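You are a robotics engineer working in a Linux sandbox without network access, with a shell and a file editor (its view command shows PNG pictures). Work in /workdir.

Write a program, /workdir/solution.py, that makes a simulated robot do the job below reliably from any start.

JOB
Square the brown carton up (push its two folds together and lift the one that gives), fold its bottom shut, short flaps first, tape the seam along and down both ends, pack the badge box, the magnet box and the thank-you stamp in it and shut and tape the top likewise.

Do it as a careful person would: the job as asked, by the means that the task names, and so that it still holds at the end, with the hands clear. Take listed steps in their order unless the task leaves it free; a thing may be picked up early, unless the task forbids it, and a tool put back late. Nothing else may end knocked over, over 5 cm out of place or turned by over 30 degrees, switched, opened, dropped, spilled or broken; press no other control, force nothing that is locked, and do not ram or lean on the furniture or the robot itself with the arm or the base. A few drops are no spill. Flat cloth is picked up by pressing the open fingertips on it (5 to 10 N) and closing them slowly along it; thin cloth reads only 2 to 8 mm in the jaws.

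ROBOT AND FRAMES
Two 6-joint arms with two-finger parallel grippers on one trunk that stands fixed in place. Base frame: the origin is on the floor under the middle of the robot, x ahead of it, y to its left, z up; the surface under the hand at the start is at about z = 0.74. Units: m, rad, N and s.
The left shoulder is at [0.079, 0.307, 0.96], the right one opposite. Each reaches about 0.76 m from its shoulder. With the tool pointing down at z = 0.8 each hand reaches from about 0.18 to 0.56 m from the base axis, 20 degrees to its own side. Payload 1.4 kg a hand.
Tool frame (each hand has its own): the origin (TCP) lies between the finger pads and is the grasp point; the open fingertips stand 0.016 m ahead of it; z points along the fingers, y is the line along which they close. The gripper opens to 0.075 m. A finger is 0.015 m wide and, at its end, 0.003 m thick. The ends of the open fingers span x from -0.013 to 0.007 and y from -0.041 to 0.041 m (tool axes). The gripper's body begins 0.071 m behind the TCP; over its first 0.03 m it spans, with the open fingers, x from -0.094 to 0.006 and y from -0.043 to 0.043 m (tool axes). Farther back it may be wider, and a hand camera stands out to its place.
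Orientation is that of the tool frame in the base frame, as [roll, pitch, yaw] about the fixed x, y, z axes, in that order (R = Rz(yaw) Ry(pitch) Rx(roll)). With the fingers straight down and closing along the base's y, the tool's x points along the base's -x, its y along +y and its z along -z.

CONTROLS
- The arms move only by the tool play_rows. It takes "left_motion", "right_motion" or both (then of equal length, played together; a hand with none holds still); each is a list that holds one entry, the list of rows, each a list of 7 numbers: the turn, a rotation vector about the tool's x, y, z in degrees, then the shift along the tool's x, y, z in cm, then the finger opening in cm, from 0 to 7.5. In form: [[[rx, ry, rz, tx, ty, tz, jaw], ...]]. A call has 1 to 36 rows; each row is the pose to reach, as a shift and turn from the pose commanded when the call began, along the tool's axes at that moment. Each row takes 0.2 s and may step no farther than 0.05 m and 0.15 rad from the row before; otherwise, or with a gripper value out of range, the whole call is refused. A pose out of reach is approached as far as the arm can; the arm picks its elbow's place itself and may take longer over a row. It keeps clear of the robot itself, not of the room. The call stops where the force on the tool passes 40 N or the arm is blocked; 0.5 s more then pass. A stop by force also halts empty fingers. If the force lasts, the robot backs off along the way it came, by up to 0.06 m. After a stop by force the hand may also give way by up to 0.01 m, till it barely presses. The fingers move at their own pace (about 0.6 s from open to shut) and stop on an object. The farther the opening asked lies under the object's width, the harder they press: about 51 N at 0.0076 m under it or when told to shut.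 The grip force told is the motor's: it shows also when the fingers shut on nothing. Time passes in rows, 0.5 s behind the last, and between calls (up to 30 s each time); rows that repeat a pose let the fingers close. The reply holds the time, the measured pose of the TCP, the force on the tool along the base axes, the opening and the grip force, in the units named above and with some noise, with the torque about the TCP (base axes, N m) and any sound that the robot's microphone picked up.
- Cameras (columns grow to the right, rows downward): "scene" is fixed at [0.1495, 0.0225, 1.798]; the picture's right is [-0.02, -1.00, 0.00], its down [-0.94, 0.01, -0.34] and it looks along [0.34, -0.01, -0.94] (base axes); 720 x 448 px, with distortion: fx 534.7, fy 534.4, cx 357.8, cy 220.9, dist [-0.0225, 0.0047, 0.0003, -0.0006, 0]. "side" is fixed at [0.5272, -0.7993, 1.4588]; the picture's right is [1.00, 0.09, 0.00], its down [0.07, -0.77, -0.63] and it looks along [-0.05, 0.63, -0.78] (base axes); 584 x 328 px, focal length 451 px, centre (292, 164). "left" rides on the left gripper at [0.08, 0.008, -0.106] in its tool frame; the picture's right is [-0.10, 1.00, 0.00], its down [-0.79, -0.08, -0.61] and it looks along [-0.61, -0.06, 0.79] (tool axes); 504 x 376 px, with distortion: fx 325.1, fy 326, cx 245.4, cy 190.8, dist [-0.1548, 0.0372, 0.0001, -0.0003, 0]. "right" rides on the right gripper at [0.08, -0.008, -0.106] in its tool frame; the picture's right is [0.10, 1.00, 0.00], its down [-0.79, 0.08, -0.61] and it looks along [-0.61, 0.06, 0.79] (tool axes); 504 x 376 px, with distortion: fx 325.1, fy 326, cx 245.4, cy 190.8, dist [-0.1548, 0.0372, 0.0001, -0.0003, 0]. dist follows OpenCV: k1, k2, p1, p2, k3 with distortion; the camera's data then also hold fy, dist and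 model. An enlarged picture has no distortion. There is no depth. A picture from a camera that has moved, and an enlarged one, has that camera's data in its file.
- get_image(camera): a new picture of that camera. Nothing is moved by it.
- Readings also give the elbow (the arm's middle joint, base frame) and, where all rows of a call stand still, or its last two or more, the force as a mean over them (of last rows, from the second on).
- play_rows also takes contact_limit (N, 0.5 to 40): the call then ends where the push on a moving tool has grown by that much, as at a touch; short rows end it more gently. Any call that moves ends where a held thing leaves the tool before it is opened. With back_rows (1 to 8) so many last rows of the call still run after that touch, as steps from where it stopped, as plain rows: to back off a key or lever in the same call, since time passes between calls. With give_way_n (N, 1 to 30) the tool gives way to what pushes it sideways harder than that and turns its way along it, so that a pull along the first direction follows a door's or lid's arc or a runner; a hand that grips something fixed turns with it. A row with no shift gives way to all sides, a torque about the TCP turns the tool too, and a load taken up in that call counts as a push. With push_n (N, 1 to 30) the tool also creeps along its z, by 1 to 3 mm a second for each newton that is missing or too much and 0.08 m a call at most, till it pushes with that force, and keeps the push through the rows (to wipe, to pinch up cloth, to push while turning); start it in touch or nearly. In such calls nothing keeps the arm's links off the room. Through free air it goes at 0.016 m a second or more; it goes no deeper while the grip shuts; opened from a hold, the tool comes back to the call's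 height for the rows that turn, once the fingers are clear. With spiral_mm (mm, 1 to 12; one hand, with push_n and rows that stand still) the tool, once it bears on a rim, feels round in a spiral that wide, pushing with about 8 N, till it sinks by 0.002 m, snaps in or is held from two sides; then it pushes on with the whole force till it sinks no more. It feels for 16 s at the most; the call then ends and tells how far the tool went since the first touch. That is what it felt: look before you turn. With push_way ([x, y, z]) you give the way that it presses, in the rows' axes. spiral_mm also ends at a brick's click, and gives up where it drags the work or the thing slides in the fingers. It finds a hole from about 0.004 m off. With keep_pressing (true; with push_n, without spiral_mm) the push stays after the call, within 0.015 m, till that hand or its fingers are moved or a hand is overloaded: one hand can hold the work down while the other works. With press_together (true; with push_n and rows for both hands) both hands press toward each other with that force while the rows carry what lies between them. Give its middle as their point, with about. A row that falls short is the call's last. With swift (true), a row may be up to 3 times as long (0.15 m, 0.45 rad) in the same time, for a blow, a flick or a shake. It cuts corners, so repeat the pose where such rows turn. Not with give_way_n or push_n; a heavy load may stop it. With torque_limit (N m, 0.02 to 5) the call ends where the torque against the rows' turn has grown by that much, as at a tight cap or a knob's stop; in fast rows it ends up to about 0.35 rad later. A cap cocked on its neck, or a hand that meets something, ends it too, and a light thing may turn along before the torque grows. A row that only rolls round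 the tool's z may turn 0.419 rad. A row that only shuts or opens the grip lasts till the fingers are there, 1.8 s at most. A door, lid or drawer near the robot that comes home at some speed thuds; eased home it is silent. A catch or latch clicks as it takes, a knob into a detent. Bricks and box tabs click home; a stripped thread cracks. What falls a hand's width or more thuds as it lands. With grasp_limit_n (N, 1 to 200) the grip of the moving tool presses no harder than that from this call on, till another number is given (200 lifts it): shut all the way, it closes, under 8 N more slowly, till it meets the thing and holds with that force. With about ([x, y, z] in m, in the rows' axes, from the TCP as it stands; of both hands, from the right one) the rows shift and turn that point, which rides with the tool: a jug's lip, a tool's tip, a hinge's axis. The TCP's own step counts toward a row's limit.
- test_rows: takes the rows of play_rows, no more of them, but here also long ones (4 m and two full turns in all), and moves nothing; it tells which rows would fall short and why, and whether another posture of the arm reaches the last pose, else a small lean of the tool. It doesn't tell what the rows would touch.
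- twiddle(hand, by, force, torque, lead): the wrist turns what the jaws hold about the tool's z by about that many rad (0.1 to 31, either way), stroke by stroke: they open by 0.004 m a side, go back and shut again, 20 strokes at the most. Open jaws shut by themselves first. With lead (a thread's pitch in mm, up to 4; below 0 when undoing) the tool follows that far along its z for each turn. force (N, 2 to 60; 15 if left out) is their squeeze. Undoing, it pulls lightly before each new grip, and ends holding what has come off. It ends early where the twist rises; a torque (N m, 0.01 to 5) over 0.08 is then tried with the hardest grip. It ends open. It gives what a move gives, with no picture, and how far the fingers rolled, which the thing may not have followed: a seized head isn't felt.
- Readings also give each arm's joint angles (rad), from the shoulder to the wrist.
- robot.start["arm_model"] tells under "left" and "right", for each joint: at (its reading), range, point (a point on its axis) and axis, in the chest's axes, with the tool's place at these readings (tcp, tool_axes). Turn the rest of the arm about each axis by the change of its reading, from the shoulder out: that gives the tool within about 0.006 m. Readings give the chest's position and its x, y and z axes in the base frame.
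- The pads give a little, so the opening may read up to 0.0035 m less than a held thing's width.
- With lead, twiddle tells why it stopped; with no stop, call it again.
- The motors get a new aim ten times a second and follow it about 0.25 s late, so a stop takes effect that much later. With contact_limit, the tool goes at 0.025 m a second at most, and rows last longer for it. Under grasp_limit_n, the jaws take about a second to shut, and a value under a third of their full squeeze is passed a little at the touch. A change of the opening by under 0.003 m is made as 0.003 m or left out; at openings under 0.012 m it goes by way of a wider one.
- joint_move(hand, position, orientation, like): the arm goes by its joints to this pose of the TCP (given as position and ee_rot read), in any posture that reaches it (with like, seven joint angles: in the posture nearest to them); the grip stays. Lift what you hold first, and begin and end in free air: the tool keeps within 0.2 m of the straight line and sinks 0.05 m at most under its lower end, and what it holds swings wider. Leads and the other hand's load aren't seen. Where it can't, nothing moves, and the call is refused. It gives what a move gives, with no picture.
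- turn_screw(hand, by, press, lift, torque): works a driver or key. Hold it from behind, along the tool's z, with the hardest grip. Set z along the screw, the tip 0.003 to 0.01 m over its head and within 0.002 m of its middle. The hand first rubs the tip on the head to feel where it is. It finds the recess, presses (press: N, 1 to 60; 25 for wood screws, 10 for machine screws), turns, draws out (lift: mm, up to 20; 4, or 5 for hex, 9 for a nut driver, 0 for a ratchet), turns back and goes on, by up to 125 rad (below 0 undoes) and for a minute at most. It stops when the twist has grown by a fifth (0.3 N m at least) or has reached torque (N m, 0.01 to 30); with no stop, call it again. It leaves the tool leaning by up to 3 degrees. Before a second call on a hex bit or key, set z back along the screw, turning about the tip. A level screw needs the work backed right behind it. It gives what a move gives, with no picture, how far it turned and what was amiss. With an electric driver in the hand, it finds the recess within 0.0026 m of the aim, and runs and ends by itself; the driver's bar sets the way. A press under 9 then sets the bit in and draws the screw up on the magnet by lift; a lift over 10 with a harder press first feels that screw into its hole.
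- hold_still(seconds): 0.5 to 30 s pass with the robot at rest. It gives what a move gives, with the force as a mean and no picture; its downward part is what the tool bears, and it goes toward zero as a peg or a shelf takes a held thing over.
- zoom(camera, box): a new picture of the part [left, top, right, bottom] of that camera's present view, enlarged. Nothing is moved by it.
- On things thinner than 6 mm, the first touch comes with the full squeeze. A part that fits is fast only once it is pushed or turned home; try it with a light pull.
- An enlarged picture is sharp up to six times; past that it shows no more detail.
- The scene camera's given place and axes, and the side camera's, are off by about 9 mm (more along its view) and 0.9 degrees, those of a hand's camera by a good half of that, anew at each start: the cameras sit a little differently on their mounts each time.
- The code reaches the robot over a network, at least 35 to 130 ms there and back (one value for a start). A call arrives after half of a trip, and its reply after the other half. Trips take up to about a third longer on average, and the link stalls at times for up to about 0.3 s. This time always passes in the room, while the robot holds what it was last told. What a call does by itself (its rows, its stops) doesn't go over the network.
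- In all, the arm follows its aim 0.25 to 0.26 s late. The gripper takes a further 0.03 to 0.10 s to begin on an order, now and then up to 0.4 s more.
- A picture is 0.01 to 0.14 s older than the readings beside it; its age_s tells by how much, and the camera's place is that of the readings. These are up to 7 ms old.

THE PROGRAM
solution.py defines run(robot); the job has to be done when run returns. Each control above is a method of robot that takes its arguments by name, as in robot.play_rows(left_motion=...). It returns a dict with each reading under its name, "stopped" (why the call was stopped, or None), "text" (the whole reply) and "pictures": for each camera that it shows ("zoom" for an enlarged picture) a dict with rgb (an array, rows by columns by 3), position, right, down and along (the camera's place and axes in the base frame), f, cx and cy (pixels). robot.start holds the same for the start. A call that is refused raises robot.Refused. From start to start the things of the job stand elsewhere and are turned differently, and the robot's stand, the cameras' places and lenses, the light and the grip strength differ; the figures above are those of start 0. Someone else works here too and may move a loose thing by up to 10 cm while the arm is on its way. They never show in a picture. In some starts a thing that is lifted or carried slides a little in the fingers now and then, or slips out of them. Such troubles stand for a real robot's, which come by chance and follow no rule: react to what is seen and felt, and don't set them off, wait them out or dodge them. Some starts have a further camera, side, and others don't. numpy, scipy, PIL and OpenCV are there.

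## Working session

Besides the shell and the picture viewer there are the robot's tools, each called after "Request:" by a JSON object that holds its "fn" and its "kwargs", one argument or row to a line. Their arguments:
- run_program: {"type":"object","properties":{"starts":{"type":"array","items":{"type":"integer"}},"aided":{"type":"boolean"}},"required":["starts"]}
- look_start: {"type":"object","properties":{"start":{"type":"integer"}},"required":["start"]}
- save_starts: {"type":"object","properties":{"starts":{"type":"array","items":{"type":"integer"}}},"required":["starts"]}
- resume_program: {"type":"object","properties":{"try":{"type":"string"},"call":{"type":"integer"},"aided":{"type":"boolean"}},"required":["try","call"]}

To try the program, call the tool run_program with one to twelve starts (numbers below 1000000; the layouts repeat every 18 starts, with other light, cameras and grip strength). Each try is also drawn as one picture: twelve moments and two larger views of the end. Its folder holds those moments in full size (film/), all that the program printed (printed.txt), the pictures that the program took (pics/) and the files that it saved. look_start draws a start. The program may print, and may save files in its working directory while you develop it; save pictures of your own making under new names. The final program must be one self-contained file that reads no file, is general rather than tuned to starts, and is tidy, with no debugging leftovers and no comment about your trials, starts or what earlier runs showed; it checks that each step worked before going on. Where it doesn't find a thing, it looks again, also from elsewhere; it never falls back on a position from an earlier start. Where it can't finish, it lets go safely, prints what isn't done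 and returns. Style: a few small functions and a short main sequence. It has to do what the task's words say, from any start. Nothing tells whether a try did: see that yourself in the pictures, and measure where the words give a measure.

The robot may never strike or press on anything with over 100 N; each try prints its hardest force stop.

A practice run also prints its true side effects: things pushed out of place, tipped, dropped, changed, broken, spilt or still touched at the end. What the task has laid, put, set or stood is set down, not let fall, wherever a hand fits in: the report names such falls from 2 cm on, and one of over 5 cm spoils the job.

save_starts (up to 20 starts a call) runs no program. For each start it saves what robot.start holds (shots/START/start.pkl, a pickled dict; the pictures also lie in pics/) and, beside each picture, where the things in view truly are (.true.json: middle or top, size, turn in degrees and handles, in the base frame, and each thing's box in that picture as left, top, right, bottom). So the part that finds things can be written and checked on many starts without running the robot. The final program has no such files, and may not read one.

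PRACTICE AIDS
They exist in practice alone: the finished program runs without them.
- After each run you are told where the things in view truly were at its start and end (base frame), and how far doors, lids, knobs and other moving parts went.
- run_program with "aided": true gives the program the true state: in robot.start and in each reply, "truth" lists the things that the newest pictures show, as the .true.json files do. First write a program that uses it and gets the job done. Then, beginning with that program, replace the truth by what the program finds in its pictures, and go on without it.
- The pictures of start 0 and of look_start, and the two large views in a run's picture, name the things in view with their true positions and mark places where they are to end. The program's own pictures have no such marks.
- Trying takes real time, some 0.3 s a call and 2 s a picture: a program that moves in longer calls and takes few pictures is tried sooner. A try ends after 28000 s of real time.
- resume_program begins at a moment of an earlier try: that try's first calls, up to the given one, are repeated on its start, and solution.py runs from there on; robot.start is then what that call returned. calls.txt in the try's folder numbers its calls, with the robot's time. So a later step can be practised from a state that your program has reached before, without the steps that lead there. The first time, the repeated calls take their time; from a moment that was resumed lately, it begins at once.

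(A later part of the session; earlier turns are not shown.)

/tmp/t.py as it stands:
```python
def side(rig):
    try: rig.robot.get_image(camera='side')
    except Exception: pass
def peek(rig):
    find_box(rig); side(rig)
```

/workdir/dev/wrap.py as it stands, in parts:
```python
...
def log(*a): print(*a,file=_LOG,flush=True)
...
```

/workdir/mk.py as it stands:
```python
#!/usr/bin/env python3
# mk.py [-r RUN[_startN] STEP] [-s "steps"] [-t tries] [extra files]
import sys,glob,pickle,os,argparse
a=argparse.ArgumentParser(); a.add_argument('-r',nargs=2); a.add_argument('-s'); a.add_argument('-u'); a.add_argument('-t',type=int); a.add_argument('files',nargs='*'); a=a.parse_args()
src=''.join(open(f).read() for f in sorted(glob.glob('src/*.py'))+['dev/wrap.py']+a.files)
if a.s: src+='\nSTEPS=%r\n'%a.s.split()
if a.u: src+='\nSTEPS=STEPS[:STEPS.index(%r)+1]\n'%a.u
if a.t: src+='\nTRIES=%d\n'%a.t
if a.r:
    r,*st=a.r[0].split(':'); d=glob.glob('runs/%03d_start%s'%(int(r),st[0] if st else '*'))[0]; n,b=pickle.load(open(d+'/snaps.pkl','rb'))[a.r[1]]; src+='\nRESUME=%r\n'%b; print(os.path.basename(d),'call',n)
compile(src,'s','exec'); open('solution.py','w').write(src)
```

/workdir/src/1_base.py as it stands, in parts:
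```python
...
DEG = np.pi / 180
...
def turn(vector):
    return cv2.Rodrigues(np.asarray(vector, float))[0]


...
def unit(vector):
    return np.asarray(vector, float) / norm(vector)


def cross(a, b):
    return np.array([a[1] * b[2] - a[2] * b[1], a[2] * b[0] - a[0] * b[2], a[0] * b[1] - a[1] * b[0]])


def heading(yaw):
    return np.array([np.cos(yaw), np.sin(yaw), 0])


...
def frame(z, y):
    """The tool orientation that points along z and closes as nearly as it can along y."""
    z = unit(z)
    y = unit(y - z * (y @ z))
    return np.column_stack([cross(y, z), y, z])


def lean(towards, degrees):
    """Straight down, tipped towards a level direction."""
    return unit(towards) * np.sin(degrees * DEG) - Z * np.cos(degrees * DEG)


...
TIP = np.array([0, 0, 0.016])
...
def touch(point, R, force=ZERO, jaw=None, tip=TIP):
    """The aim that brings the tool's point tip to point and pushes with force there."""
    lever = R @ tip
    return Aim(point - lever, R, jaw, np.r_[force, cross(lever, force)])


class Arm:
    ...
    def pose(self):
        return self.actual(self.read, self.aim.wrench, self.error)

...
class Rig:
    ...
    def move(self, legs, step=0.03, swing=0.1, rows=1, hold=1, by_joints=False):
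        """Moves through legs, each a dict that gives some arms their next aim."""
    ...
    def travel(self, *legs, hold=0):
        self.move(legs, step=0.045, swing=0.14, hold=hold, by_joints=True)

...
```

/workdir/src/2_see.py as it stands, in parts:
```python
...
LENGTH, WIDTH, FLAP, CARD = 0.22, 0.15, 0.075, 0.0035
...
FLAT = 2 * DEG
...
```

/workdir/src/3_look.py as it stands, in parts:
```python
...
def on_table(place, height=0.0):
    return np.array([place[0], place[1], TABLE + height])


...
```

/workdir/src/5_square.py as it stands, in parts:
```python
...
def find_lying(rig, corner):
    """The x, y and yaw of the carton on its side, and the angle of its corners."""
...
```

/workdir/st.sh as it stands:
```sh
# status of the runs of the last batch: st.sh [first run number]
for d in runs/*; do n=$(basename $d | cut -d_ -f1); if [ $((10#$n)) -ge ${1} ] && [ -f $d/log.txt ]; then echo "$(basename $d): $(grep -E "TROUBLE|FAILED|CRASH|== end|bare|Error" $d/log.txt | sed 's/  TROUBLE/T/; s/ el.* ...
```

Request:
{"fn": "run_program", "kwargs": {
  "starts": [0,1,2,3,4,17],
  "aided": true
}}

```text
start 0: the program ran to its end; ended at 619 s after 376 calls; force stops 0; side effects: none; picture: runs/090_start0/film.png
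truly, at the start (base frame, m): badge box middle [0.318, 0.043, 0.755], turned 7.0 degrees; brown carton inside top [0.403, -0.206, 0.818], turned -91.0 degrees; magnet box middle [0.606, -0.003, 0.757], turned 60.0 degrees; thank-you stamp middle [0.43, -0.009, 0.752], turned -129.0 degrees; brown carton back bottom flap middle [0.356, -0.356, 0.751], turned to 0.0 degrees (shut 90.0, open 0.0); brown carton front bottom flap middle [0.358, -0.206, 0.742], turned to 0.0 degrees (shut 90.0, open 0.0); brown carton right bottom flap middle [0.36, -0.391, 0.744], turned to -0.0 degrees (shut 90.0, open 0.0); brown carton back wall middle [0.445, -0.357, 0.751], turned to 178.0 degrees (shut 90.0, open 0.0); brown carton left bottom flap middle [0.363, -0.171, 0.748], turned to 0.0 degrees (shut 90.0, open 0.0); brown carton right wall middle [0.445, -0.392, 0.744], turned to 2.0 degrees (shut 90.0, open 0.0); brown carton left wall middle [0.448, -0.172, 0.748], turned to 2.0 degrees (shut 90.0, open 0.0); brown carton back top flap middle [0.534, -0.358, 0.751], turned to 0.0 degrees (shut 90.0, open 0.0); brown carton front top flap middle [0.536, -0.208, 0.742], turned to 0.0 degrees (shut 90.0, open 0.0); brown carton left top flap middle [0.533, -0.173, 0.748], turned to 0.0 degrees (shut 90.0, open 0.0); teal tape gun middle [0.487, -0.532, 0.769], turned -9.0 degrees
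truly, at the end (base frame, m): brown carton middle [0.416, -0.153, 0.866], turned -112.0 degrees; badge box middle [0.271, 0.326, 0.755], turned 0.0 degrees; brown carton inside top [0.487, -0.182, 0.911], turned -112.0 degrees; magnet box middle [0.475, 0.322, 0.757], turned 1.0 degrees; thank-you stamp middle [0.372, 0.323, 0.752], turned 179.0 degrees; brown carton right bottom flap middle [0.46, -0.248, 0.911], turned to 93.9 degrees (shut 90.0, open 0.0); brown carton right wall middle [0.446, -0.284, 0.866], turned to 91.2 degrees (shut 90.0, open 0.0); brown carton front bottom flap middle [0.444, -0.164, 0.94], turned to 53.3 degrees (shut 90.0, open 0.0); brown carton back bottom flap middle [0.548, -0.203, 0.953], turned to 18.6 degrees (shut 90.0, open 0.0); brown carton right top flap middle [0.446, -0.284, 0.782], turned to 0.0 degrees (shut 90.0, open 0.0); brown carton back wall middle [0.56, -0.207, 0.866], turned to 88.8 degrees (shut 90.0, open 0.0); brown carton left bottom flap middle [0.516, -0.112, 0.91], turned to 94.7 degrees (shut 90.0, open 0.0); brown carton front top flap middle [0.416, -0.153, 0.778], turned to 0.7 degrees (shut 90.0, open 0.0); teal tape gun middle [0.504, -0.538, 0.769], turned -6.0 degrees; brown carton back top flap middle [0.561, -0.207, 0.778], turned to -1.4 degrees (shut 90.0, open 0.0); brown carton left wall middle [0.529, -0.076, 0.866], turned to 91.2 degrees (shut 90.0, open 0.0)
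truly, parts that move: brown carton back bottom flap turns from 90 (shut) to 0 (open) degrees: 0 at the start, -20.8 to 38.8 on the way, 18.6 at the end; brown carton front bottom flap turns from 90 (shut) to 0 (open) degrees: 0 at the start, -0.3 to 90.5 on the way, 53.3 at the end; brown carton right bottom flap turns from 90 (shut) to 0 (open) degrees: -0 at the start, -0 to 164.6 on the way, 93.9 at the end; brown carton back wall turns from 90 (shut) to 0 (open) degrees: 178 at the start, 45 to 178 on the way, 88.8 at the end; brown carton left bottom flap turns from 90 (shut) to 0 (open) degrees: 0 at the start, 0 to 165.6 on the way, 94.7 at the end; brown carton right wall turns from 90 (shut) to 0 (open) degrees: 2 at the start, 2 to 135 on the way, 91.2 at the end; brown carton left wall turns from 90 (shut) to 0 (open) degrees: 2 at the start, 2 to 135 on the way, 91.2 at the end; brown carton back top flap turns from 90 (shut) to 0 (open) degrees: 0 at the start, -5.1 to 5.1 on the way, -1.4 at the end
clear_table: stopped in row 6 (left hand): the held thing left the tool; the commanded pose is now the measured one
square: the folds did not give
tape: the tape has a gap
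tape: the roller does not follow the carton
tape: the carton does not stand as it should

start 1: the program ran to its end; ended at 914 s after 559 calls; force stops 0; side effects: none; picture: runs/090_start1/film.png
truly, at the start (base frame, m): brown carton middle [0.357, -0.127, 0.742], turned -89.0 degrees; badge box middle [0.262, 0.081, 0.755], turned 151.0 degrees; brown carton inside top [0.312, -0.127, 0.818], turned -89.0 degrees; magnet box middle [0.373, 0.115, 0.757], turned -135.0 degrees; thank-you stamp middle [0.578, -0.041, 0.752], turned -154.0 degrees; brown carton back wall middle [0.358, -0.277, 0.751], turned to 178.0 degrees (shut 90.0, open 0.0); brown carton back bottom flap middle [0.269, -0.277, 0.751], turned to 0.0 degrees (shut 90.0, open 0.0); brown carton front bottom flap middle [0.268, -0.128, 0.742], turned to 0.0 degrees (shut 90.0, open 0.0); brown carton left wall middle [0.356, -0.092, 0.748], turned to 2.0 degrees (shut 90.0, open 0.0); brown carton back top flap middle [0.447, -0.276, 0.751], turned to 0.0 degrees (shut 90.0, open 0.0); brown carton left bottom flap middle [0.271, -0.092, 0.748], turned to 0.0 degrees (shut 90.0, open 0.0); brown carton front top flap middle [0.445, -0.126, 0.742], turned to 0.0 degrees (shut 90.0, open 0.0); brown carton left top flap middle [0.441, -0.091, 0.748], turned to 0.0 degrees (shut 90.0, open 0.0); teal tape gun middle [0.479, -0.595, 0.769], turned 20.0 degrees
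truly, at the end (base frame, m): brown carton middle [0.362, 0.021, 0.792], turned 18.0 degrees; badge box middle [0.383, -0.02, 0.761], turned -154.0 degrees; brown carton inside top [0.386, -0.052, 0.748], turned 18.0 degrees; magnet box middle [0.408, -0.078, 0.763], turned -162.0 degrees; thank-you stamp middle [0.385, -0.028, 0.788], turned -161.0 degrees; brown carton left top flap middle [0.318, -0.072, 0.834], turned to 98.4 degrees (shut 90.0, open 0.0); brown carton back top flap middle [0.404, -0.086, 0.843], turned to 90.5 degrees (shut 90.0, open 0.0); brown carton back wall middle [0.416, -0.123, 0.792], turned to 92.6 degrees (shut 90.0, open 0.0); brown carton left wall middle [0.283, -0.086, 0.792], turned to 87.4 degrees (shut 90.0, open 0.0); teal tape gun middle [0.47, -0.602, 0.769], turned 19.0 degrees; brown carton front top flap middle [0.374, -0.015, 0.843], turned to 90.5 degrees (shut 90.0, open 0.0); brown carton left bottom flap middle [0.319, -0.072, 0.747], turned to 92.6 degrees (shut 90.0, open 0.0)
truly, parts that move: brown carton back wall turns from 90 (shut) to 0 (open) degrees: 178 at the start, 45 to 178 on the way, 92.6 at the end; brown carton back bottom flap turns from 90 (shut) to 0 (open) degrees: 0 at the start, -23.2 to 90.5 on the way, 90 at the end; brown carton front bottom flap turns from 90 (shut) to 0 (open) degrees: 0 at the start, -0.2 to 90.5 on the way, 90 at the end; brown carton left wall turns from 90 (shut) to 0 (open) degrees: 2 at the start, 2 to 135 on the way, 87.4 at the end; brown carton back top flap turns from 90 (shut) to 0 (open) degrees: 0 at the start, -1.1 to 90.5 on the way, 90.5 at the end; brown carton left bottom flap turns from 90 (shut) to 0 (open) degrees: 0 at the start, 0 to 164.2 on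 the way, 92.6 at the end; brown carton front top flap turns from 90 (shut) to 0 (open) degrees: 0 at the start, -1.1 to 90.6 on the way, 90.5 at the end; brown carton left top flap turns from 90 (shut) to 0 (open) degrees: 0 at the start, 0 to 168.6 on the way, 98.4 at the end
centre_flat: the flat carton could not be brought between the arms
pack: the badge box is not in the fingers

start 2: the program ran to its end; ended at 742 s after 471 calls; force stops 0; side effects: none; picture: runs/090_start2/film.png
truly, at the start (base frame, m): brown carton middle [0.365, -0.061, 0.742], turned -92.0 degrees; badge box middle [0.228, 0.263, 0.755], turned -136.0 degrees; brown carton inside top [0.321, -0.06, 0.818], turned -92.0 degrees; magnet box middle [0.398, 0.148, 0.757], turned -85.0 degrees; thank-you stamp middle [0.436, 0.236, 0.752], turned -2.0 degrees; brown carton left bottom flap middle [0.282, -0.023, 0.748], turned to 0.0 degrees (shut 90.0, open 0.0); brown carton front bottom flap middle [0.276, -0.058, 0.742], turned to 0.0 degrees (shut 90.0, open 0.0); brown carton left wall middle [0.366, -0.026, 0.748], turned to 2.0 degrees (shut 90.0, open 0.0); brown carton back bottom flap middle [0.271, -0.208, 0.751], turned to 0.0 degrees (shut 90.0, open 0.0); brown carton back wall middle [0.359, -0.211, 0.751], turned to 178.0 degrees (shut 90.0, open 0.0); brown carton left top flap middle [0.451, -0.029, 0.748], turned to 0.0 degrees (shut 90.0, open 0.0); brown carton front top flap middle [0.454, -0.065, 0.742], turned to 0.0 degrees (shut 90.0, open 0.0); brown carton right bottom flap middle [0.273, -0.243, 0.744], turned to -0.0 degrees (shut 90.0, open 0.0); brown carton right wall middle [0.358, -0.246, 0.744], turned to 2.0 degrees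 (shut 90.0, open 0.0); brown carton back top flap middle [0.448, -0.215, 0.751], turned to 0.0 degrees (shut 90.0, open 0.0); leaflet middle [0.718, -0.132, 0.873], turned -77.0 degrees
truly, at the end (base frame, m): brown carton middle [0.38, 0.111, 0.866], turned 166.0 degrees; badge box middle [0.281, 0.321, 0.755], turned 180.0 degrees; brown carton inside top [0.362, 0.036, 0.911], turned 166.0 degrees; magnet box middle [0.477, 0.325, 0.757], turned 0.0 degrees; thank-you stamp middle [0.379, 0.322, 0.752], turned 0.0 degrees; brown carton front bottom flap middle [0.371, 0.074, 0.917], turned to 90.5 degrees (shut 90.0, open 0.0); brown carton right bottom flap middle [0.287, 0.053, 0.909], turned to 96.9 degrees (shut 90.0, open 0.0); teal tape gun middle [0.419, -0.508, 0.769], turned 13.0 degrees; brown carton right wall middle [0.25, 0.063, 0.866], turned to 87.4 degrees (shut 90.0, open 0.0); brown carton front top flap middle [0.38, 0.111, 0.778], turned to -0.6 degrees (shut 90.0, open 0.0); brown carton back wall middle [0.338, -0.037, 0.866], turned to 92.6 degrees (shut 90.0, open 0.0); brown carton back bottom flap middle [0.347, 0.0, 0.917], turned to 90.2 degrees (shut 90.0, open 0.0); brown carton left bottom flap middle [0.431, 0.021, 0.909], turned to 97.0 degrees (shut 90.0, open 0.0); brown carton right top flap middle [0.25, 0.063, 0.782], turned to -0.0 degrees (shut 90.0, open 0.0)
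truly, parts that move: brown carton left bottom flap turns from 90 (shut) to 0 (open) degrees: 0 at the start, 0 to 168.1 on the way, 97 at the end; brown carton front bottom flap turns from 90 (shut) to 0 (open) degrees: 0 at the start, -1.5 to 90.5 on the way, 90.5 at the end; brown carton left wall turns from 90 (shut) to 0 (open) degrees: 2 at the start, 2 to 135 on the way, 87.4 at the end; brown carton back bottom flap turns from 90 (shut) to 0 (open) degrees: 0 at the start, -22.2 to 90.5 on the way, 90.2 at the end; brown carton back wall turns from 90 (shut) to 0 (open) degrees: 178 at the start, 45 to 178 on the way, 92.6 at the end; brown carton left top flap turns from 90 (shut) to 0 (open) degrees: 0 at the start, 0 to 0 on the way, 0 at the end; brown carton front top flap turns from 90 (shut) to 0 (open) degrees: 0 at the start, -1 to 6.3 on the way, -0.6 at the end; brown carton right bottom flap turns from 90 (shut) to 0 (open) degrees: -0 at the start, -0 to 167.6 on the way, 96.9 at the end
fold_long_flaps: a long flap did not fold
tape: the roller does not follow the carton
tape: the roller does not follow the carton
tape: the roller does not follow the carton

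start 3: the program ran to its end; ended at 393 s after 251 calls; force stops 0; side effects: none; picture: runs/090_start3/film.png
truly, at the start (base frame, m): badge box middle [0.222, -0.019, 0.755], turned 176.0 degrees; brown carton inside top [0.354, -0.199, 0.818], turned -87.0 degrees; magnet box middle [0.536, -0.042, 0.757], turned -45.0 degrees; thank-you stamp middle [0.417, 0.077, 0.752], turned -50.0 degrees; brown carton front bottom flap middle [0.309, -0.202, 0.742], turned to 0.0 degrees (shut 90.0, open 0.0); brown carton back bottom flap middle [0.318, -0.351, 0.751], turned to 0.0 degrees (shut 90.0, open 0.0); brown carton left bottom flap middle [0.311, -0.166, 0.748], turned to 0.0 degrees (shut 90.0, open 0.0); brown carton back wall middle [0.407, -0.346, 0.751], turned to 178.0 degrees (shut 90.0, open 0.0); brown carton right bottom flap middle [0.324, -0.386, 0.744], turned to -0.0 degrees (shut 90.0, open 0.0); brown carton left wall middle [0.396, -0.161, 0.748], turned to 2.0 degrees (shut 90.0, open 0.0); brown carton right wall middle [0.409, -0.381, 0.744], turned to 2.0 degrees (shut 90.0, open 0.0); brown carton front top flap middle [0.487, -0.191, 0.742], turned to 0.0 degrees (shut 90.0, open 0.0); brown carton back top flap middle [0.496, -0.341, 0.751], turned to 0.0 degrees (shut 90.0, open 0.0); brown carton left top flap middle [0.481, -0.156, 0.748], turned to 0.0 degrees (shut 90.0, open 0.0); brown carton right top flap middle [0.494, -0.376, 0.744], turned to -0.0 degrees (shut 90.0, open 0.0); teal tape gun middle [0.329, -0.584, 0.769], turned 15.0 degrees
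truly, at the end (base frame, m): brown carton middle [0.332, 0.043, 0.866], turned -161.0 degrees; badge box middle [0.387, 0.327, 0.755], turned -178.0 degrees; brown carton inside top [0.357, -0.03, 0.911], turned -161.0 degrees; magnet box middle [0.488, 0.325, 0.757], turned 0.0 degrees; thank-you stamp middle [0.276, 0.327, 0.752], turned -24.0 degrees; brown carton back bottom flap middle [0.368, -0.081, 0.946], turned to 41.4 degrees (shut 90.0, open 0.0); brown carton back wall middle [0.376, -0.105, 0.866], turned to 92.6 degrees (shut 90.0, open 0.0); brown carton right bottom flap middle [0.285, -0.056, 0.911], turned to 92.7 degrees (shut 90.0, open 0.0); teal tape gun middle [0.329, -0.584, 0.769], turned 15.0 degrees; brown carton right wall middle [0.249, -0.067, 0.866], turned to 87.4 degrees (shut 90.0, open 0.0); brown carton front bottom flap middle [0.341, 0.017, 0.944], turned to 45.4 degrees (shut 90.0, open 0.0); brown carton back top flap middle [0.376, -0.104, 0.778], turned to 0.9 degrees (shut 90.0, open 0.0); brown carton right top flap middle [0.249, -0.067, 0.782], turned to -0.0 degrees (shut 90.0, open 0.0); brown carton left bottom flap middle [0.424, -0.006, 0.912], turned to 92.6 degrees (shut 90.0, open 0.0); leaflet middle [0.642, -0.381, 0.873], turned -87.0 degrees; brown carton front top flap middle [0.332, 0.042, 0.778], turned to 0.3 degrees (shut 90.0, open 0.0)
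truly, parts that move: brown carton front bottom flap turns from 90 (shut) to 0 (open) degrees: 0 at the start, 0 to 90.5 on the way, 45.4 at the end; brown carton back bottom flap turns from 90 (shut) to 0 (open) degrees: 0 at the start, -20.6 to 83.8 on the way, 41.4 at the end; brown carton left bottom flap turns from 90 (shut) to 0 (open) degrees: 0 at the start, 0 to 163.2 on the way, 92.6 at the end; brown carton back wall turns from 90 (shut) to 0 (open) degrees: 178 at the start, 45 to 178 on the way, 92.6 at the end; brown carton right bottom flap turns from 90 (shut) to 0 (open) degrees: -0 at the start, -0 to 165 on the way, 92.7 at the end; brown carton left wall turns from 90 (shut) to 0 (open) degrees: 2 at the start, 2 to 135 on the way, 87.4 at the end; brown carton right wall turns from 90 (shut) to 0 (open) degrees: 2 at the start, 2 to 135 on the way, 87.4 at the end; brown carton front top flap turns from 90 (shut) to 0 (open) degrees: 0 at the start, -0.5 to 3.4 on the way, 0.3 at the end
clear_table: the badge box could not be taken
tape: the tape gun is nowhere to be seen
tape: the tape gun is nowhere to be seen
tape: the tape gun is nowhere to be seen

start 4: the program ran to its end; ended at 217 s after 150 calls; force stops 0; side effects: none; picture: runs/090_start4/film.png
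truly, at the start (base frame, m): brown carton middle [0.392, -0.045, 0.742], turned -72.0 degrees; badge box middle [0.528, 0.114, 0.755], turned -4.0 degrees; brown carton inside top [0.35, -0.058, 0.818], turned -72.0 degrees; magnet box middle [0.347, 0.152, 0.757], turned -2.0 degrees; thank-you stamp middle [0.393, 0.279, 0.752], turned 84.0 degrees; brown carton left wall middle [0.381, -0.011, 0.748], turned to 2.0 degrees (shut 90.0, open 0.0); brown carton left bottom flap middle [0.3, -0.037, 0.748], turned to 0.0 degrees (shut 90.0, open 0.0); brown carton left top flap middle [0.462, 0.015, 0.748], turned to 0.0 degrees (shut 90.0, open 0.0); brown carton front bottom flap middle [0.307, -0.072, 0.742], turned to 0.0 degrees (shut 90.0, open 0.0); brown carton front top flap middle [0.477, -0.018, 0.742], turned to 0.0 degrees (shut 90.0, open 0.0); brown carton back bottom flap middle [0.353, -0.215, 0.751], turned to 0.0 degrees (shut 90.0, open 0.0); brown carton right bottom flap middle [0.368, -0.247, 0.744], turned to -0.0 degrees (shut 90.0, open 0.0); brown carton back wall middle [0.438, -0.188, 0.751], turned to 178.0 degrees (shut 90.0, open 0.0); brown carton back top flap middle [0.522, -0.16, 0.751], turned to 0.0 degrees (shut 90.0, open 0.0); leaflet middle [0.705, -0.039, 0.873], turned -91.0 degrees; teal tape gun middle [0.397, -0.436, 0.769], turned 2.0 degrees
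truly, at the end (base frame, m): badge box middle [0.487, 0.334, 0.755], turned 1.0 degrees; brown carton inside top [0.353, 0.076, 0.818], turned -86.0 degrees; magnet box middle [0.285, 0.327, 0.757], turned 0.0 degrees; thank-you stamp middle [0.391, 0.371, 0.752], turned 80.0 degrees; teal tape gun middle [0.397, -0.436, 0.769], turned 2.0 degrees; brown carton left bottom flap middle [0.311, 0.108, 0.748], turned to 0.0 degrees (shut 90.0, open 0.0); brown carton right bottom flap middle [0.328, -0.112, 0.744], turned to -0.1 degrees (shut 90.0, open 0.0); brown carton left wall middle [0.395, 0.114, 0.748], turned to 2.0 degrees (shut 90.0, open 0.0); brown carton back bottom flap middle [0.321, -0.077, 0.751], turned to 0.1 degrees (shut 90.0, open 0.0); brown carton right wall middle [0.412, -0.105, 0.744], turned to 2.0 degrees (shut 90.0, open 0.0)
truly, parts that move: brown carton left wall turns from 90 (shut) to 0 (open) degrees: 2 at the start, 2 to 2 on the way, 2 at the end; brown carton left bottom flap turns from 90 (shut) to 0 (open) degrees: 0 at the start, 0 to 0 on the way, 0 at the end; brown carton left top flap turns from 90 (shut) to 0 (open) degrees: 0 at the start, 0 to 0 on the way, 0 at the end; brown carton front bottom flap turns from 90 (shut) to 0 (open) degrees: 0 at the start, 0 to 0.4 on the way, 0.4 at the end; brown carton front top flap turns from 90 (shut) to 0 (open) degrees: 0 at the start, 0 to 0.2 on the way, 0.2 at the end; brown carton back bottom flap turns from 90 (shut) to 0 (open) degrees: 0 at the start, 0 to 0.1 on the way, 0.1 at the end; brown carton right bottom flap turns from 90 (shut) to 0 (open) degrees: -0 at the start, -0.1 to -0 on the way, -0.1 at the end; brown carton back wall turns from 90 (shut) to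 0 (open) degrees: 178 at the start, 178 to 178 on the way, 178 at the end
clear_table: the thank-you stamp is not in the fingers
square: the folds did not give
square: the folds did not give
square: the folds did not give

start 17: the program ran to its end; ended at 516 s after 317 calls; force stops 0; side effects: none; picture: runs/090_start17/film.png
truly, at the start (base frame, m): badge box middle [0.206, 0.041, 0.755], turned -30.0 degrees; brown carton inside top [0.273, -0.254, 0.818], turned -11.0 degrees; magnet box middle [0.327, 0.009, 0.757], turned 89.0 degrees; thank-you stamp middle [0.327, 0.112, 0.752], turned 128.0 degrees; brown carton left top flap middle [0.263, -0.12, 0.748], turned to 0.0 degrees (shut 90.0, open 0.0); brown carton front top flap middle [0.298, -0.123, 0.742], turned to 0.0 degrees (shut 90.0, open 0.0); brown carton left bottom flap middle [0.231, -0.287, 0.748], turned to 0.0 degrees (shut 90.0, open 0.0); brown carton front bottom flap middle [0.265, -0.298, 0.742], turned to 0.0 degrees (shut 90.0, open 0.0); brown carton left wall middle [0.247, -0.204, 0.748], turned to 2.0 degrees (shut 90.0, open 0.0); brown carton back bottom flap middle [0.412, -0.326, 0.751], turned to 0.0 degrees (shut 90.0, open 0.0); brown carton back top flap middle [0.446, -0.151, 0.751], turned to 0.0 degrees (shut 90.0, open 0.0); brown carton back wall middle [0.429, -0.238, 0.751], turned to 178.0 degrees (shut 90.0, open 0.0); brown carton right bottom flap middle [0.447, -0.328, 0.744], turned to -0.0 degrees (shut 90.0, open 0.0); teal tape gun middle [0.433, -0.545, 0.769], turned -8.0 degrees; leaflet middle [0.68, -0.115, 0.873], turned -94.0 degrees
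truly, at the end (base frame, m): brown carton middle [0.346, 0.064, 0.866], turned -173.0 degrees; badge box middle [0.411, 0.329, 0.755], turned 1.0 degrees; brown carton inside top [0.355, -0.012, 0.911], turned -173.0 degrees; magnet box middle [0.509, 0.333, 0.757], turned -179.0 degrees; thank-you stamp middle [0.287, 0.327, 0.752], turned 154.0 degrees; brown carton back bottom flap middle [0.354, -0.059, 0.94], turned to 53.4 degrees (shut 90.0, open 0.0); brown carton back wall middle [0.358, -0.089, 0.866], turned to 92.6 degrees (shut 90.0, open 0.0); brown carton front bottom flap middle [0.349, 0.034, 0.94], turned to 53.3 degrees (shut 90.0, open 0.0); brown carton right bottom flap middle [0.278, -0.023, 0.908], turned to 97.2 degrees (shut 90.0, open 0.0); teal tape gun middle [0.435, -0.593, 0.769], turned 3.0 degrees; brown carton right wall middle [0.241, -0.026, 0.866], turned to 87.4 degrees (shut 90.0, open 0.0); brown carton back top flap middle [0.358, -0.089, 0.778], turned to 0.5 degrees (shut 90.0, open 0.0); brown carton front top flap middle [0.346, 0.063, 0.778], turned to 1.7 degrees (shut 90.0, open 0.0); brown carton left bottom flap middle [0.425, -0.002, 0.908], turned to 97.1 degrees (shut 90.0, open 0.0)
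truly, parts that move: brown carton left top flap turns from 90 (shut) to 0 (open) degrees: 0 at the start, 0 to 0.4 on the way, 0.2 at the end; brown carton front top flap turns from 90 (shut) to 0 (open) degrees: 0 at the start, -2.5 to 5.6 on the way, 1.7 at the end; brown carton left bottom flap turns from 90 (shut) to 0 (open) degrees: 0 at the start, 0 to 168.6 on the way, 97.1 at the end; brown carton front bottom flap turns from 90 (shut) to 0 (open) degrees: 0 at the start, -1.4 to 90.5 on the way, 53.3 at the end; brown carton left wall turns from 90 (shut) to 0 (open) degrees: 2 at the start, 2 to 135 on the way, 87.4 at the end; brown carton back bottom flap turns from 90 (shut) to 0 (open) degrees: 0 at the start, -21.1 to 90.5 on the way, 53.4 at the end; brown carton back top flap turns from 90 (shut) to 0 (open) degrees: 0 at the start, -3.8 to 7.5 on the way, 0.5 at the end; brown carton back wall turns from 90 (shut) to 0 (open) degrees: 178 at the start, 45 to 178 on the way, 92.6 at the end
clear_table: left hand out of reach, approached as far as the arm can
fold_long_flaps: a long flap did not fold
tape: stopped in row 6 (right hand): the held thing left the tool; the commanded pose is now the measured one
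tape: the tape gun has slipped
tape: the tape gun has slipped
```

```bash
cd /workdir && ./st.sh 90; sed -n '/== clear_table/,$p' runs/090_start4/log.txt | grep -v " pic \| rest \| back_off \| withdraw " | sed 's/ C\[.*//' | cut -c1-170 | sed -n '1,200p' | grep -v "set_aside\|let_go" | head -90
```

```text
090_start0: T clear_table stopped in row 6 (left hand): the held thing left the tool; the commanded pose is now the measured one;T square the folds did not give;  bare [0.206 0.036 0.036];T tape the tape has a gap;T tape the roller does not follow the carton;T tape the carton does not stand as it should;== FAILED tape;
090_start1: T centre_flat the flat carton could not be brought between the arms;  bare [0. 0. 0.];T pack the badge box is not in the fingers;  bare [0. 0. 0.];== end #559 914s C[387 -45 792] az19 W87 B93/90/90/90 T98/98/90/90;
090_start17: T clear_table left hand out of reach, approached as far as the arm can;T fold_long_flaps a long flap did not fold;T tape stopped in row 6 (right hand): the held thing left the tool; the commanded pose is now the measured one;T tape the tape gun has slipped;T tape the tape gun has slipped;== FAILED tape;
090_start2: T fold_long_flaps a long flap did not fold;T tape the roller does not follow the carton;T tape the roller does not follow the carton;T tape the roller does not follow the carton;== FAILED tape;
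090_start3: T clear_table the badge box could not be taken;T tape the tape gun is nowhere to be seen;T tape the tape gun is nowhere to be seen;T tape the tape gun is nowhere to be seen;== FAILED tape;
090_start4: T clear_table the thank-you stamp is not in the fingers;T square the folds did not give;T square the folds did not give;T square the folds did not give;== FAILED square;
== clear_table #63 56s 
#65 60s reach_for |l[380 255 844] e[-3 1 -3]1d F[0 0 1] g75 
  item thank-you stamp [385 278] err [1 -3] 0
#67 62s reach_for |l[382 277 746] e[-4 0 -1]1d F[1 -1 0] g75 
#68 68s take |l[381 278 744] e[-4 0 -3]1d F[-1 0 2] g1 
  TROUBLE clear_table the thank-you stamp is not in the fingers
#76 80s reach_for |l[308 150 852] e[-4 -2 -2]1d F[0 0 1] g75 
  item magnet box [339 152] err [2 -3] 1
#78 82s reach_for |l[336 153 752] e[-3 1 -2]1d F[0 0 1] g75 
#79 86s take |l[336 154 749] e[-4 2 -5]1d F[0 0 5] g44 
#84 95s reach_for |l[474 108 844] e[-2 -5 1]0d F[-4 2 -1] g75 
  item badge box [517 114] err [-1 -1] 0
#86 98s reach_for |l[519 113 751] e[-1 -1 2]0d F[1 0 1] g75 
#87 101s take |l[519 113 750] e[-1 0 0]0d F[-1 0 4] g49 
== centre_flat #91 110s 
  flat [ 402.3 -114.5   17.3] err [0 0] 0.0
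#95 116s centre_flat |l[381 -8 827] e[-5 2 -3]1d F[-3 2 -1] g0 |r[414 -219 829] e[-4 0 -1]1d F[0 0 1] g0 
#96 118s centre_flat |l[379 -6 748] e[-7 4 0]2d F[0 1 6] g0 |r[411 -218 750] e[-7 0 2]2d F[0 -2 12] g0 
#97 121s centre_flat |l[395 35 747] e[-5 1 -1]1d F[3 -3 3] g0 |r[382 -178 753] e[12 -4 5]3d F[4 -3 7] g0 
#98 122s centre_flat |l[405 29 824] e[4 -5 4]2d F[0 0 0] g0 |r[378 -176 821] e[8 -2 1]2d F[0 0 -1] g0 
  flat [395.7 -81.7   7. ] err [0 0] -0.2
#102 130s centre_flat |l[383 24 826] e[-6 1 -4]1d F[-2 1 0] g0 |r[400 -188 829] e[-2 -2 -1]1d F[0 0 0] g0 
#103 132s centre_flat |l[381 26 747] e[-8 3 -1]2d F[0 2 8] g0 |r[394 -188 750] e[-8 -2 2]2d F[-1 -3 15] g0 
#104 134s centre_flat |l[385 34 747] e[-6 -1 -1]1d F[3 -2 5] g0 |r[387 -180 753] e[7 -5 5]2d F[2 -2 6] g0 
#105 135s centre_flat |l[397 29 823] e[6 -6 3]2d F[0 0 -1] g0 |r[386 -177 821] e[7 -2 1]2d F[-1 1 -1] g0 
  flat [392.6 -74.8   4.2] err [0 0] -0.2
== square #108 138s 
  lying [393.1 -74.8   4.3   2.9] 1.0 [0.29, 0.4, 0.42, 0.7, 1.0] true 
#110 142s bend_corners |l[369 146 837] e[-8 4 -4]2d F[1 -1 0] g0 |r[405 -291 838] e[-4 2 -4]1d F[-2 1 0] g0 
#111 143s bend_corners |l[373 130 755] e[-4 3 -2]1d F[0 0 1] g0 |r[405 -277 755] e[-3 1 -2]1d F[0 -1 0] g0 
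#112 145s bend_corners |l[372 127 737] e[-5 3 -2]1d F[-2 3 7] g0 |r[405 -276 737] e[-3 -1 -1]1d F[1 -1 7] g0 
  level [-0.004 -0.003]
#113 148s bend_corners |l[376 113 737] e[-3 1 -1]1d F[-4 8 5] g0 |r[403 -250 738] e[-4 12 1]2d F[2 -5 0] g0 
#114 150s bend_corners |l[376 113 736] e[-3 0 -1]0d F[-4 18 0] g0 |r[404 -250 754] e[-3 10 -1]2d F[2 -18 -1] g0 
#115 153s bend_corners |l[374 113 737] e[-5 1 -1]2d F[1 15 -2] g0 |r[405 -242 802] e[-1 -1 -4]1d F[2 -15 2] g0 
  span 0.0015241481555506864
#116 156s bend_corners |l[378 120 739] e[-1 -2 2]1d F[0 0 1] g0 |r[403 -271 738] e[-5 2 -2]1d F[-3 0 2] g0 
  TROUBLE square the folds did not give
  lying [391.1 -43.    3.9   3. ] 1.0 [0.26, 0.34, 0.41, 0.71, 1.0] true 
#124 168s bend_corners |l[368 179 833] e[-8 4 -9]2d F[0 0 0] g0 |r[401 -260 837] e[-4 0 -5]1d F[-2 0 -1] g0 
#125 169s bend_corners |l[375 160 753] e[-2 1 -4]1d F[1 0 1] g0 |r[402 -247 756] e[-3 -1 -1]0d F[1 0 2] g0 
#126 171s bend_corners |l[374 158 737] e[-3 2 -2]1d F[0 2 7] g0 |r[401 -245 737] e[-4 -2 -1]1d F[1 -1 8] g0 
  level [-0.004 -0.003]
#127 174s bend_corners |l[376 146 737] e[-3 2 0]1d F[0 9 6] g0 |r[400 -217 737] e[-4 13 0]3d F[-2 -6 3] g0 
#128 176s bend_corners |l[376 146 736] e[-2 2 -1]1d F[-2 18 2] g0 |r[401 -217 752] e[-3 11 -3]2d F[1 -16 -2] g0 
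#129 179s bend_corners |l[374 145 737] e[-5 1 -1]1d F[1 16 -1] g0 |r[400 -211 802] e[-2 -2 -4]1d F[0 -16 0] g0 
  span 0.0017233427358273046
#130 181s bend_corners |l[381 153 738] e[3 -1 0]1d F[-2 0 1] g0 |r[402 -243 738] e[-2 -2 -1]1d F[1 0 0] g0 
  TROUBLE square the folds did not give
  lying [392.1 -13.5   3.8   3.4] 1.0 [0.37, 0.39, 0.4, 0.71, 1.0] true 
#138 194s bend_corners |l[373 206 839] e[-4 2 -2]1d F[-1 0 2] g0 |r[404 -231 839] e[-3 0 -4]1d F[-3 0 0] g0 
#139 196s bend_corners |l[376 190 755] e[-3 1 -2]1d F[0 1 1] g0 |r[403 -218 756] e[-2 -2 -3]0d F[-1 -1 1] g0 
#140 198s bend_corners |l[374 186 737] e[-5 1 -3]1d F[-2 2 6] g0 |r[403 -216 737] e[-3 -3 -1]1d F[1 -1 8] g0 
  level [-0.005 -0.003]
#141 201s bend_corners |l[377 173 737] e[-3 -1 0]1d F[0 9 3] g0 |r[404 -190 738] e[-1 11 1]2d F[-3 -7 2] g0 
#142 203s bend_corners |l[377 173 736] e[-2 -1 -1]1d F[0 19 2] g0 |r[404 -190 752] e[-1 9 -3]2d F[2 -18 -1] g0 
#143 205s bend_corners |l[375 172 737] e[-5 -1 -1]2d F[0 16 -2] g0 |r[404 -184 802] e[1 -4 -3]0d F[2 -16 0] g0 
  span 0.00101577554542992
#144 208s bend_corners |l[378 185 737] e[-1 1 0]0d F[-2 0 1] g0 |r[407 -213 741] e[2 -1 0]0d F[0 1 1] g0 
  TROUBLE square the folds did not give
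== FAILED square
```

```bash
cd /workdir && sed -n '/== square/,/TROUBLE/p' runs/090_start4/log.txt | cut -c1-190; sed -n '/== square/,/== stand/p' runs/090_start0/log.txt | grep -v " pic \| rest \| back_off \| withdraw "| cut -c1-190;  sed -n '/== square/,/== stand/p' runs/090_start1/log.txt | grep -v " pic \| rest "| cut -c1-190; ls runs/090_start4/film
```

```text
== square #108 138s 
#109 pic scene find_lying
  lying [393.1 -74.8   4.3   2.9] 1.0 [0.29, 0.4, 0.42, 0.7, 1.0] true 
#110 142s bend_corners |l[369 146 837] e[-8 4 -4]2d F[1 -1 0] g0 |r[405 -291 838] e[-4 2 -4]1d F[-2 1 0] g0 
#111 143s bend_corners |l[373 130 755] e[-4 3 -2]1d F[0 0 1] g0 |r[405 -277 755] e[-3 1 -2]1d F[0 -1 0] g0 
#112 145s bend_corners |l[372 127 737] e[-5 3 -2]1d F[-2 3 7] g0 |r[405 -276 737] e[-3 -1 -1]1d F[1 -1 7] g0 
  level [-0.004 -0.003]
#113 148s bend_corners |l[376 113 737] e[-3 1 -1]1d F[-4 8 5] g0 |r[403 -250 738] e[-4 12 1]2d F[2 -5 0] g0 
#114 150s bend_corners |l[376 113 736] e[-3 0 -1]0d F[-4 18 0] g0 |r[404 -250 754] e[-3 10 -1]2d F[2 -18 -1] g0 
#115 153s bend_corners |l[374 113 737] e[-5 1 -1]2d F[1 15 -2] g0 |r[405 -242 802] e[-1 -1 -4]1d F[2 -15 2] g0 
  span 0.0015241481555506864
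#116 156s bend_corners |l[378 120 739] e[-1 -2 2]1d F[0 0 1] g0 |r[403 -271 738] e[-5 2 -2]1d F[-3 0 2] g0 
  TROUBLE square the folds did not give
== square #118 160s C[396 -72 746] el0 az-87 W2 B0/0/0/0 T0/?/0/0
  lying [395.8 -73.4   2.6   3.5] 1.0 [0.32, 0.42, 0.57, 0.71, 1.0] true C[396 -72 746] el0 az-87 W2 B0/0/0/0 T0/?/0/0
#120 163s bend_corners |l[380 145 837] e[-6 1 -5]1d F[0 1 0] g0 |r[405 -289 840] e[-1 3 -3]0d F[-2 0 0] g0 C[396 -72 746] el0 az-87 W2 B0/0/0/0 T0/?/0/0
#121 165s bend_corners |l[381 129 756] e[-5 0 -1]1d F[0 1 1] g0 |r[404 -278 757] e[-1 -1 -2]0d F[0 0 1] g0 C[396 -72 746] el0 az-87 W2 B0/0/0/0 T0/?/0/0
#122 167s bend_corners |l[379 129 737] e[-8 3 -2]2d F[-2 2 7] g0 |r[403 -275 739] e[-1 -2 2]0d F[0 0 8] g0 C[396 -72 746] el0 az-87 W2 B0/0/0/0 T0/?/0/0
  level [-0.004 -0.   ]
#123 170s bend_corners |l[382 118 736] e[-6 4 -1]1d F[-1 10 6] g0 |r[401 -248 740] e[-3 13 1]2d F[2 -7 1] g0 C[396 -61 746] el0 az-87 W2 B0/0/0/0 T0/?/0/0
#124 172s bend_corners |l[385 120 733] e[-3 6 -4]2d F[-4 20 3] g0 |r[400 -250 756] e[-4 10 -1]2d F[0 -19 -1] g0 C[396 -62 754] el-1 az-87 W2 B0/0/0/0 T0/?/0/0
#125 174s bend_corners |l[386 119 733] e[-2 5 -4]1d F[2 16 -2] g0 |r[399 -244 805] e[-4 -3 -3]1d F[0 -15 0] g0 C[396 -60 778] el1 az-88 W2 B0/0/0/0 T0/?/0/0
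  span 0.0009153071104743837
#126 177s bend_corners |l[392 124 738] e[5 0 1]1d F[1 0 0] g0 |r[402 -273 742] e[-2 -1 -2]1d F[0 0 0] g0 C[399 -67 746] el0 az-89 W2 B0/0/0/0 T0/?/0/0
  TROUBLE square the folds did not give
  lying [397.2 -53.8   1.6   3.7] 1.0 [0.32, 0.39, 0.71, 0.73, 1.0] true C[398 -53 746] el0 az-89 W2 B0/0/0/0 T0/?/0/0
#134 189s bend_corners |l[380 168 834] e[-11 4 -8]2d F[-1 0 1] g0 |r[400 -273 840] e[-3 -1 -4]1d F[-3 0 0] g0 C[398 -53 746] el0 az-89 W2 B0/0/0/0 T0/?/0/0
#135 191s bend_corners |l[388 150 755] e[-3 1 -2]1d F[0 0 2] g0 |r[401 -260 758] e[-2 -3 -1]0d F[0 -1 1] g0 C[398 -53 746] el0 az-89 W2 B0/0/0/0 T0/?/0/0
#136 193s bend_corners |l[386 148 737] e[-5 2 -3]1d F[-1 4 8] g0 |r[399 -257 739] e[-4 -3 2]1d F[-1 -2 8] g0 C[398 -53 746] el0 az-89 W2 B0/0/0/0 T0/?/0/0
  level [-0.005 -0.   ]
#137 196s bend_corners |l[387 134 736] e[-5 0 -1]1d F[0 8 4] g0 |r[400 -232 741] e[-3 9 2]2d F[-3 -7 1] g0 C[399 -46 746] el0 az-89 W2 B0/0/0/0 T0/?/0/0
#138 198s bend_corners |l[390 136 732] e[-2 2 -4]2d F[-1 18 2] g0 |r[398 -234 756] e[-4 6 -1]2d F[-1 -17 -1] g0 C[399 -46 754] el0 az-89 W8 B0/0/0/0 T0/?/0/0
#139 200s bend_corners |l[389 135 734] e[-3 1 -4]1d F[2 14 0] g0 |r[399 -218 808] e[-2 3 0]1d F[-1 -13 3] g0 C[398 -39 780] el0 az-88 W29 B0/0/0/0 T0/?/0/0
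  span 0.009780306259458749
#140 205s bend_corners |l[388 137 750] e[-6 50 -137]1d F[2 2 -4] g0 |r[394 -60 864] e[-3 -2 -2]1d F[-3 -4 0] g0 C[395 44 826] el1 az-87 W105 B0/0/0/0 T0/?/0/0
#141 210s bend_corners |l[392 94 878] e[-1 7 -10]3d F[-1 4 -2] g0 |r[394 -64 864] e[-4 -6 -2]2d F[-2 -6 -2] g0 C[400 19 890] el0 az90 W135 B0/0/0/0 T0/?/0/0
#142 215s bend_corners |l[387 150 739] e[-4 -1 -4]1d F[1 -1 -1] g0 |r[399 -134 865] e[-1 1 -4]1d F[3 1 0] g0 C[399 18 818] el0 az-89 W82 B0/0/0/0 T0/?/0/0
#143 216s bend_corners |l[400 195 787] e[9 3 3]1d F[0 -1 -1] g0 |r[402 -176 911] e[1 -2 1]1d F[0 -1 -2] g0 C[399 18 818] el0 az-89 W82 B0/0/0/0 T0/?/0/0
  lying [398.7  15.4   0.8  82.2] 0.93 [0.1, 0.29, 0.79, 0.93, 0.93, 0.93] true C[399 18 818] el0 az-89 W82 B0/0/0/0 T0/0/0/0
#146 222s bend_corners |l[382 176 837] e[-15 4 -11]3d F[0 1 0] g0 |r[397 -139 963] e[-4 0 -8]1d F[-3 -1 -2] g0 C[399 18 818] el0 az-89 W82 B0/0/0/0 T0/0/0/0
#147 224s bend_corners |l[391 157 760] e[-6 0 -3]1d F[0 0 1] g0 |r[400 -124 885] e[-1 0 0]1d F[0 0 1] g0 C[399 18 818] el0 az-89 W82 B0/0/0/0 T0/0/0/0
#148 226s bend_corners |l[393 144 746] e[-4 0 -2]1d F[1 0 1] g0 |r[401 -112 871] e[1 0 0]0d F[-2 -1 0] g0 C[399 18 818] el0 az-89 W82 B0/0/0/0 T0/0/0/0
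#149 231s bend_corners |l[397 101 881] e[-1 9 -11]3d F[1 4 -3] g0 |r[396 -63 865] e[-4 -9 -2]3d F[-1 -5 1] g0 C[400 21 878] el0 az88 W135 B0/0/0/0 T0/0/0/0
#150 237s bend_corners |l[393 157 745] e[-5 1 -2]1d F[-2 -1 0] g0 |r[400 -131 866] e[-1 -1 -4]0d F[3 1 1] g0 C[398 22 818] el0 az90 W89 B0/0/0/0 T0/0/0/0
#151 238s bend_corners |l[404 200 791] e[7 3 4]1d F[0 0 -1] g0 |r[401 -172 910] e[0 -2 0]0d F[0 0 0] g0 C[398 22 818] el0 az90 W89 B0/0/0/0 T0/0/0/0
  lying [397.8  19.5   0.1  88.4] 0.96 [0.15, 0.18, 0.83, 0.95, 0.95, 0.96] true C[398 22 818] el0 az90 W89 B0/0/0/0 T0/0/0/0
== stand #153 240s C[398 22 818] el0 az90 W89 B0/0/0/0 T0/0/0/0
== square #166 236s 
  lying [384.1 -69.4   2.9   4. ] 1.0 [0.18, 0.32, 0.69, 1.0, 1.0] true 
#168 239s bend_corners |l[367 151 836] e[-6 3 -6]2d F[-1 0 2] g0 |r[390 -287 841] e[-5 0 -4]1d F[-3 0 -1] g0 
#169 241s bend_corners |l[371 135 756] e[-2 2 -1]1d F[0 0 2] g0 |r[393 -273 759] e[-1 -1 -1]0d F[0 0 1] g0 
#170 242s bend_corners |l[370 133 737] e[-4 3 -2]1d F[0 3 7] g0 |r[390 -271 739] e[-4 -1 2]1d F[0 -1 9] g0 
  level [-0.004 -0.   ]
#171 245s bend_corners |l[376 123 737] e[2 5 -1]1d F[-1 10 4] g0 |r[389 -249 741] e[-4 8 1]2d F[1 -7 1] g0 
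#172 248s bend_corners |l[377 122 736] e[2 4 -1]1d F[-3 19 3] g0 |r[390 -250 757] e[-3 5 0]1d F[1 -19 0] g0 
#173 250s bend_corners |l[378 121 738] e[3 3 0]1d F[2 15 -3] g0 |r[390 -235 809] e[-3 1 0]1d F[0 -14 3] g0 
  span 0.01009984071289377
#174 254s bend_corners |l[373 122 753] e[-5 50 -136]1d F[1 2 -4] g0 |r[385 -75 864] e[0 -2 -2]0d F[-3 -4 1] g0 
#175 259s bend_corners |l[376 83 877] e[-2 11 -11]3d F[0 4 -3] g0 |r[383 -81 864] e[-1 -7 -2]2d F[-2 -5 0] g0 
#176 264s bend_corners |l[370 134 741] e[-4 -2 -2]1d F[1 -1 -1] g0 |r[387 -149 866] e[-1 1 -4]1d F[3 1 0] g0 
#177 265s bend_corners |l[378 177 786] e[5 1 2]2d F[0 0 -2] g0 |r[393 -188 909] e[2 2 -1]1d F[1 1 -2] g0 
  lying [383.1  -3.9   2.7  82.9] 0.98 [0.05, 0.14, 0.76, 0.96, 0.97, 0.98] true C[382 -1 818] el0 az-87 W83 B0/0/0/0 T0/0/0/0
#180 271s bend_corners |l[367 154 840] e[-9 3 -7]3d F[0 0 1] g0 |r[388 -158 965] e[-3 0 -6]2d F[-2 -1 -1] g0 C[382 -1 818] el0 az-87 W83 B0/0/0/0 T0/0/0/0
#181 273s bend_corners |l[373 137 759] e[-4 1 -3]1d F[0 2 2] g0 |r[388 -144 885] e[-2 -1 -1]1d F[1 0 1] g0 C[382 -1 818] el0 az-87 W83 B0/0/0/0 T0/0/0/0
#182 275s bend_corners |l[374 125 746] e[-4 1 -2]1d F[-1 2 2] g0 |r[390 -131 871] e[0 -1 0]0d F[-2 -1 -1] g0 C[382 -1 818] el0 az-87 W83 B0/0/0/0 T0/0/0/0
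#183 281s bend_corners |l[380 85 879] e[0 13 -12]4d F[0 4 -2] g0 |r[383 -83 865] e[-3 -9 -1]3d F[-1 -6 1] g0 C[380 3 880] el0 az-89 W135 B0/0/0/0 T0/0/0/0
#184 286s bend_corners |l[373 136 745] e[-4 0 -2]1d F[1 -1 -1] g0 |r[388 -150 866] e[-2 0 -4]1d F[3 1 0] g0 C[377 1 818] el0 az-87 W89 B0/0/0/0 T0/0/0/0
#185 287s bend_corners |l[384 175 791] e[8 -1 3]2d F[0 -1 -1] g0 |r[398 -190 910] e[5 0 0]1d F[1 1 -1] g0 C[377 1 818] el0 az-87 W89 B0/0/0/0 T0/0/0/0
  lying [378.4   0.2   2.5  87.7] 0.98 [0.04, 0.14, 0.95, 0.97, 0.97, 0.98] true C[377 1 818] el0 az-87 W89 B0/0/0/0 T0/0/0/0
== stand #187 290s C[377 1 818] el0 az-87 W89 B0/0/0/0 T0/0/0/0
00_0s.png
01_14s.png
02_31s.png
03_48s.png
04_62s.png
05_78s.png
06_104s.png
07_118s.png
08_134s.png
09_157s.png
10_188s.png
11_217s.png
```

```bash
cd /workdir && cat > /tmp/x.py <<'E'
def W(): return D['T']['c left wall']['now']
def trial(rig):
    for tilt in (-8,):
        place=find_lying(rig,FLAT)
        *_, yaw, corner = place
        up, left = heading(yaw), cross(Z, heading(yaw))
        pivot = on_table(place, CARD) + (WIDTH / 2 * np.cos(corner) - LENGTH / 2) * left
        level = np.zeros(2)
        def fingers(angle, force, gap=0.0, above=0.0, down=(0, 0)):
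            wall = turn(-angle * up) @ -left; floor=left
            tips = np.outer(level + above, Z) + pivot + [(LENGTH + 0.001 + gap) * floor, (WIDTH + 0.001) * wall - gap * left - 0.009 * Z]
            push = force * unit(tips[1] - tips[0])
            return {rig.left: touch(tips[0], frame(lean(-left, 45), left), push - down[0] * Z, 0, TIP - 0.0025 * Y),
                rig.right: touch(tips[1], frame(lean(left, tilt), left), -push - down[1] * Z, 0, TIP + 0.0025 * Y)}
        rig.travel(fingers(corner, 0, 0.03, 0.1))
        rig.move([fingers(corner, 0, 0.015, 0.015)], step=0.02)
        rig.move([fingers(FLAT, 0, 0.012, 0.003), fingers(FLAT, 0, 0.012, -0.002, (3, 3))], rows=2, hold=2)
        level += [arm.pose()[0][2] - arm.aim.p[2] - 0.002 for arm in rig.arms]
        rig.move([fingers(FLAT, 0, 0.01, 0, (2, 0)), fingers(FLAT, 1, 0.002, 0, (2, 0)), fingers(FLAT, 7, down=(2.5, 0))], rows=3, hold=2)
        for F in (7,10,13,16,19,22,26,30):
            rig.move([fingers(9 * DEG, F, down=(2.5, -0.7))], rows=3, hold=2)
            log('  F',F,'W',W(),'tilt',round(np.degrees(np.arcsin(rig.right.pose()[1][:,2]@left)),1),'z',[round(D['T'][k]['centre'][2],4) for k in ('c left wall','c back wall')])
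            if W()>5: break
E
./mk.py -r 90:4 square -s "trial" -t 1 /tmp/t.py /tmp/x.py
```

```text
090_start4 call 108
```

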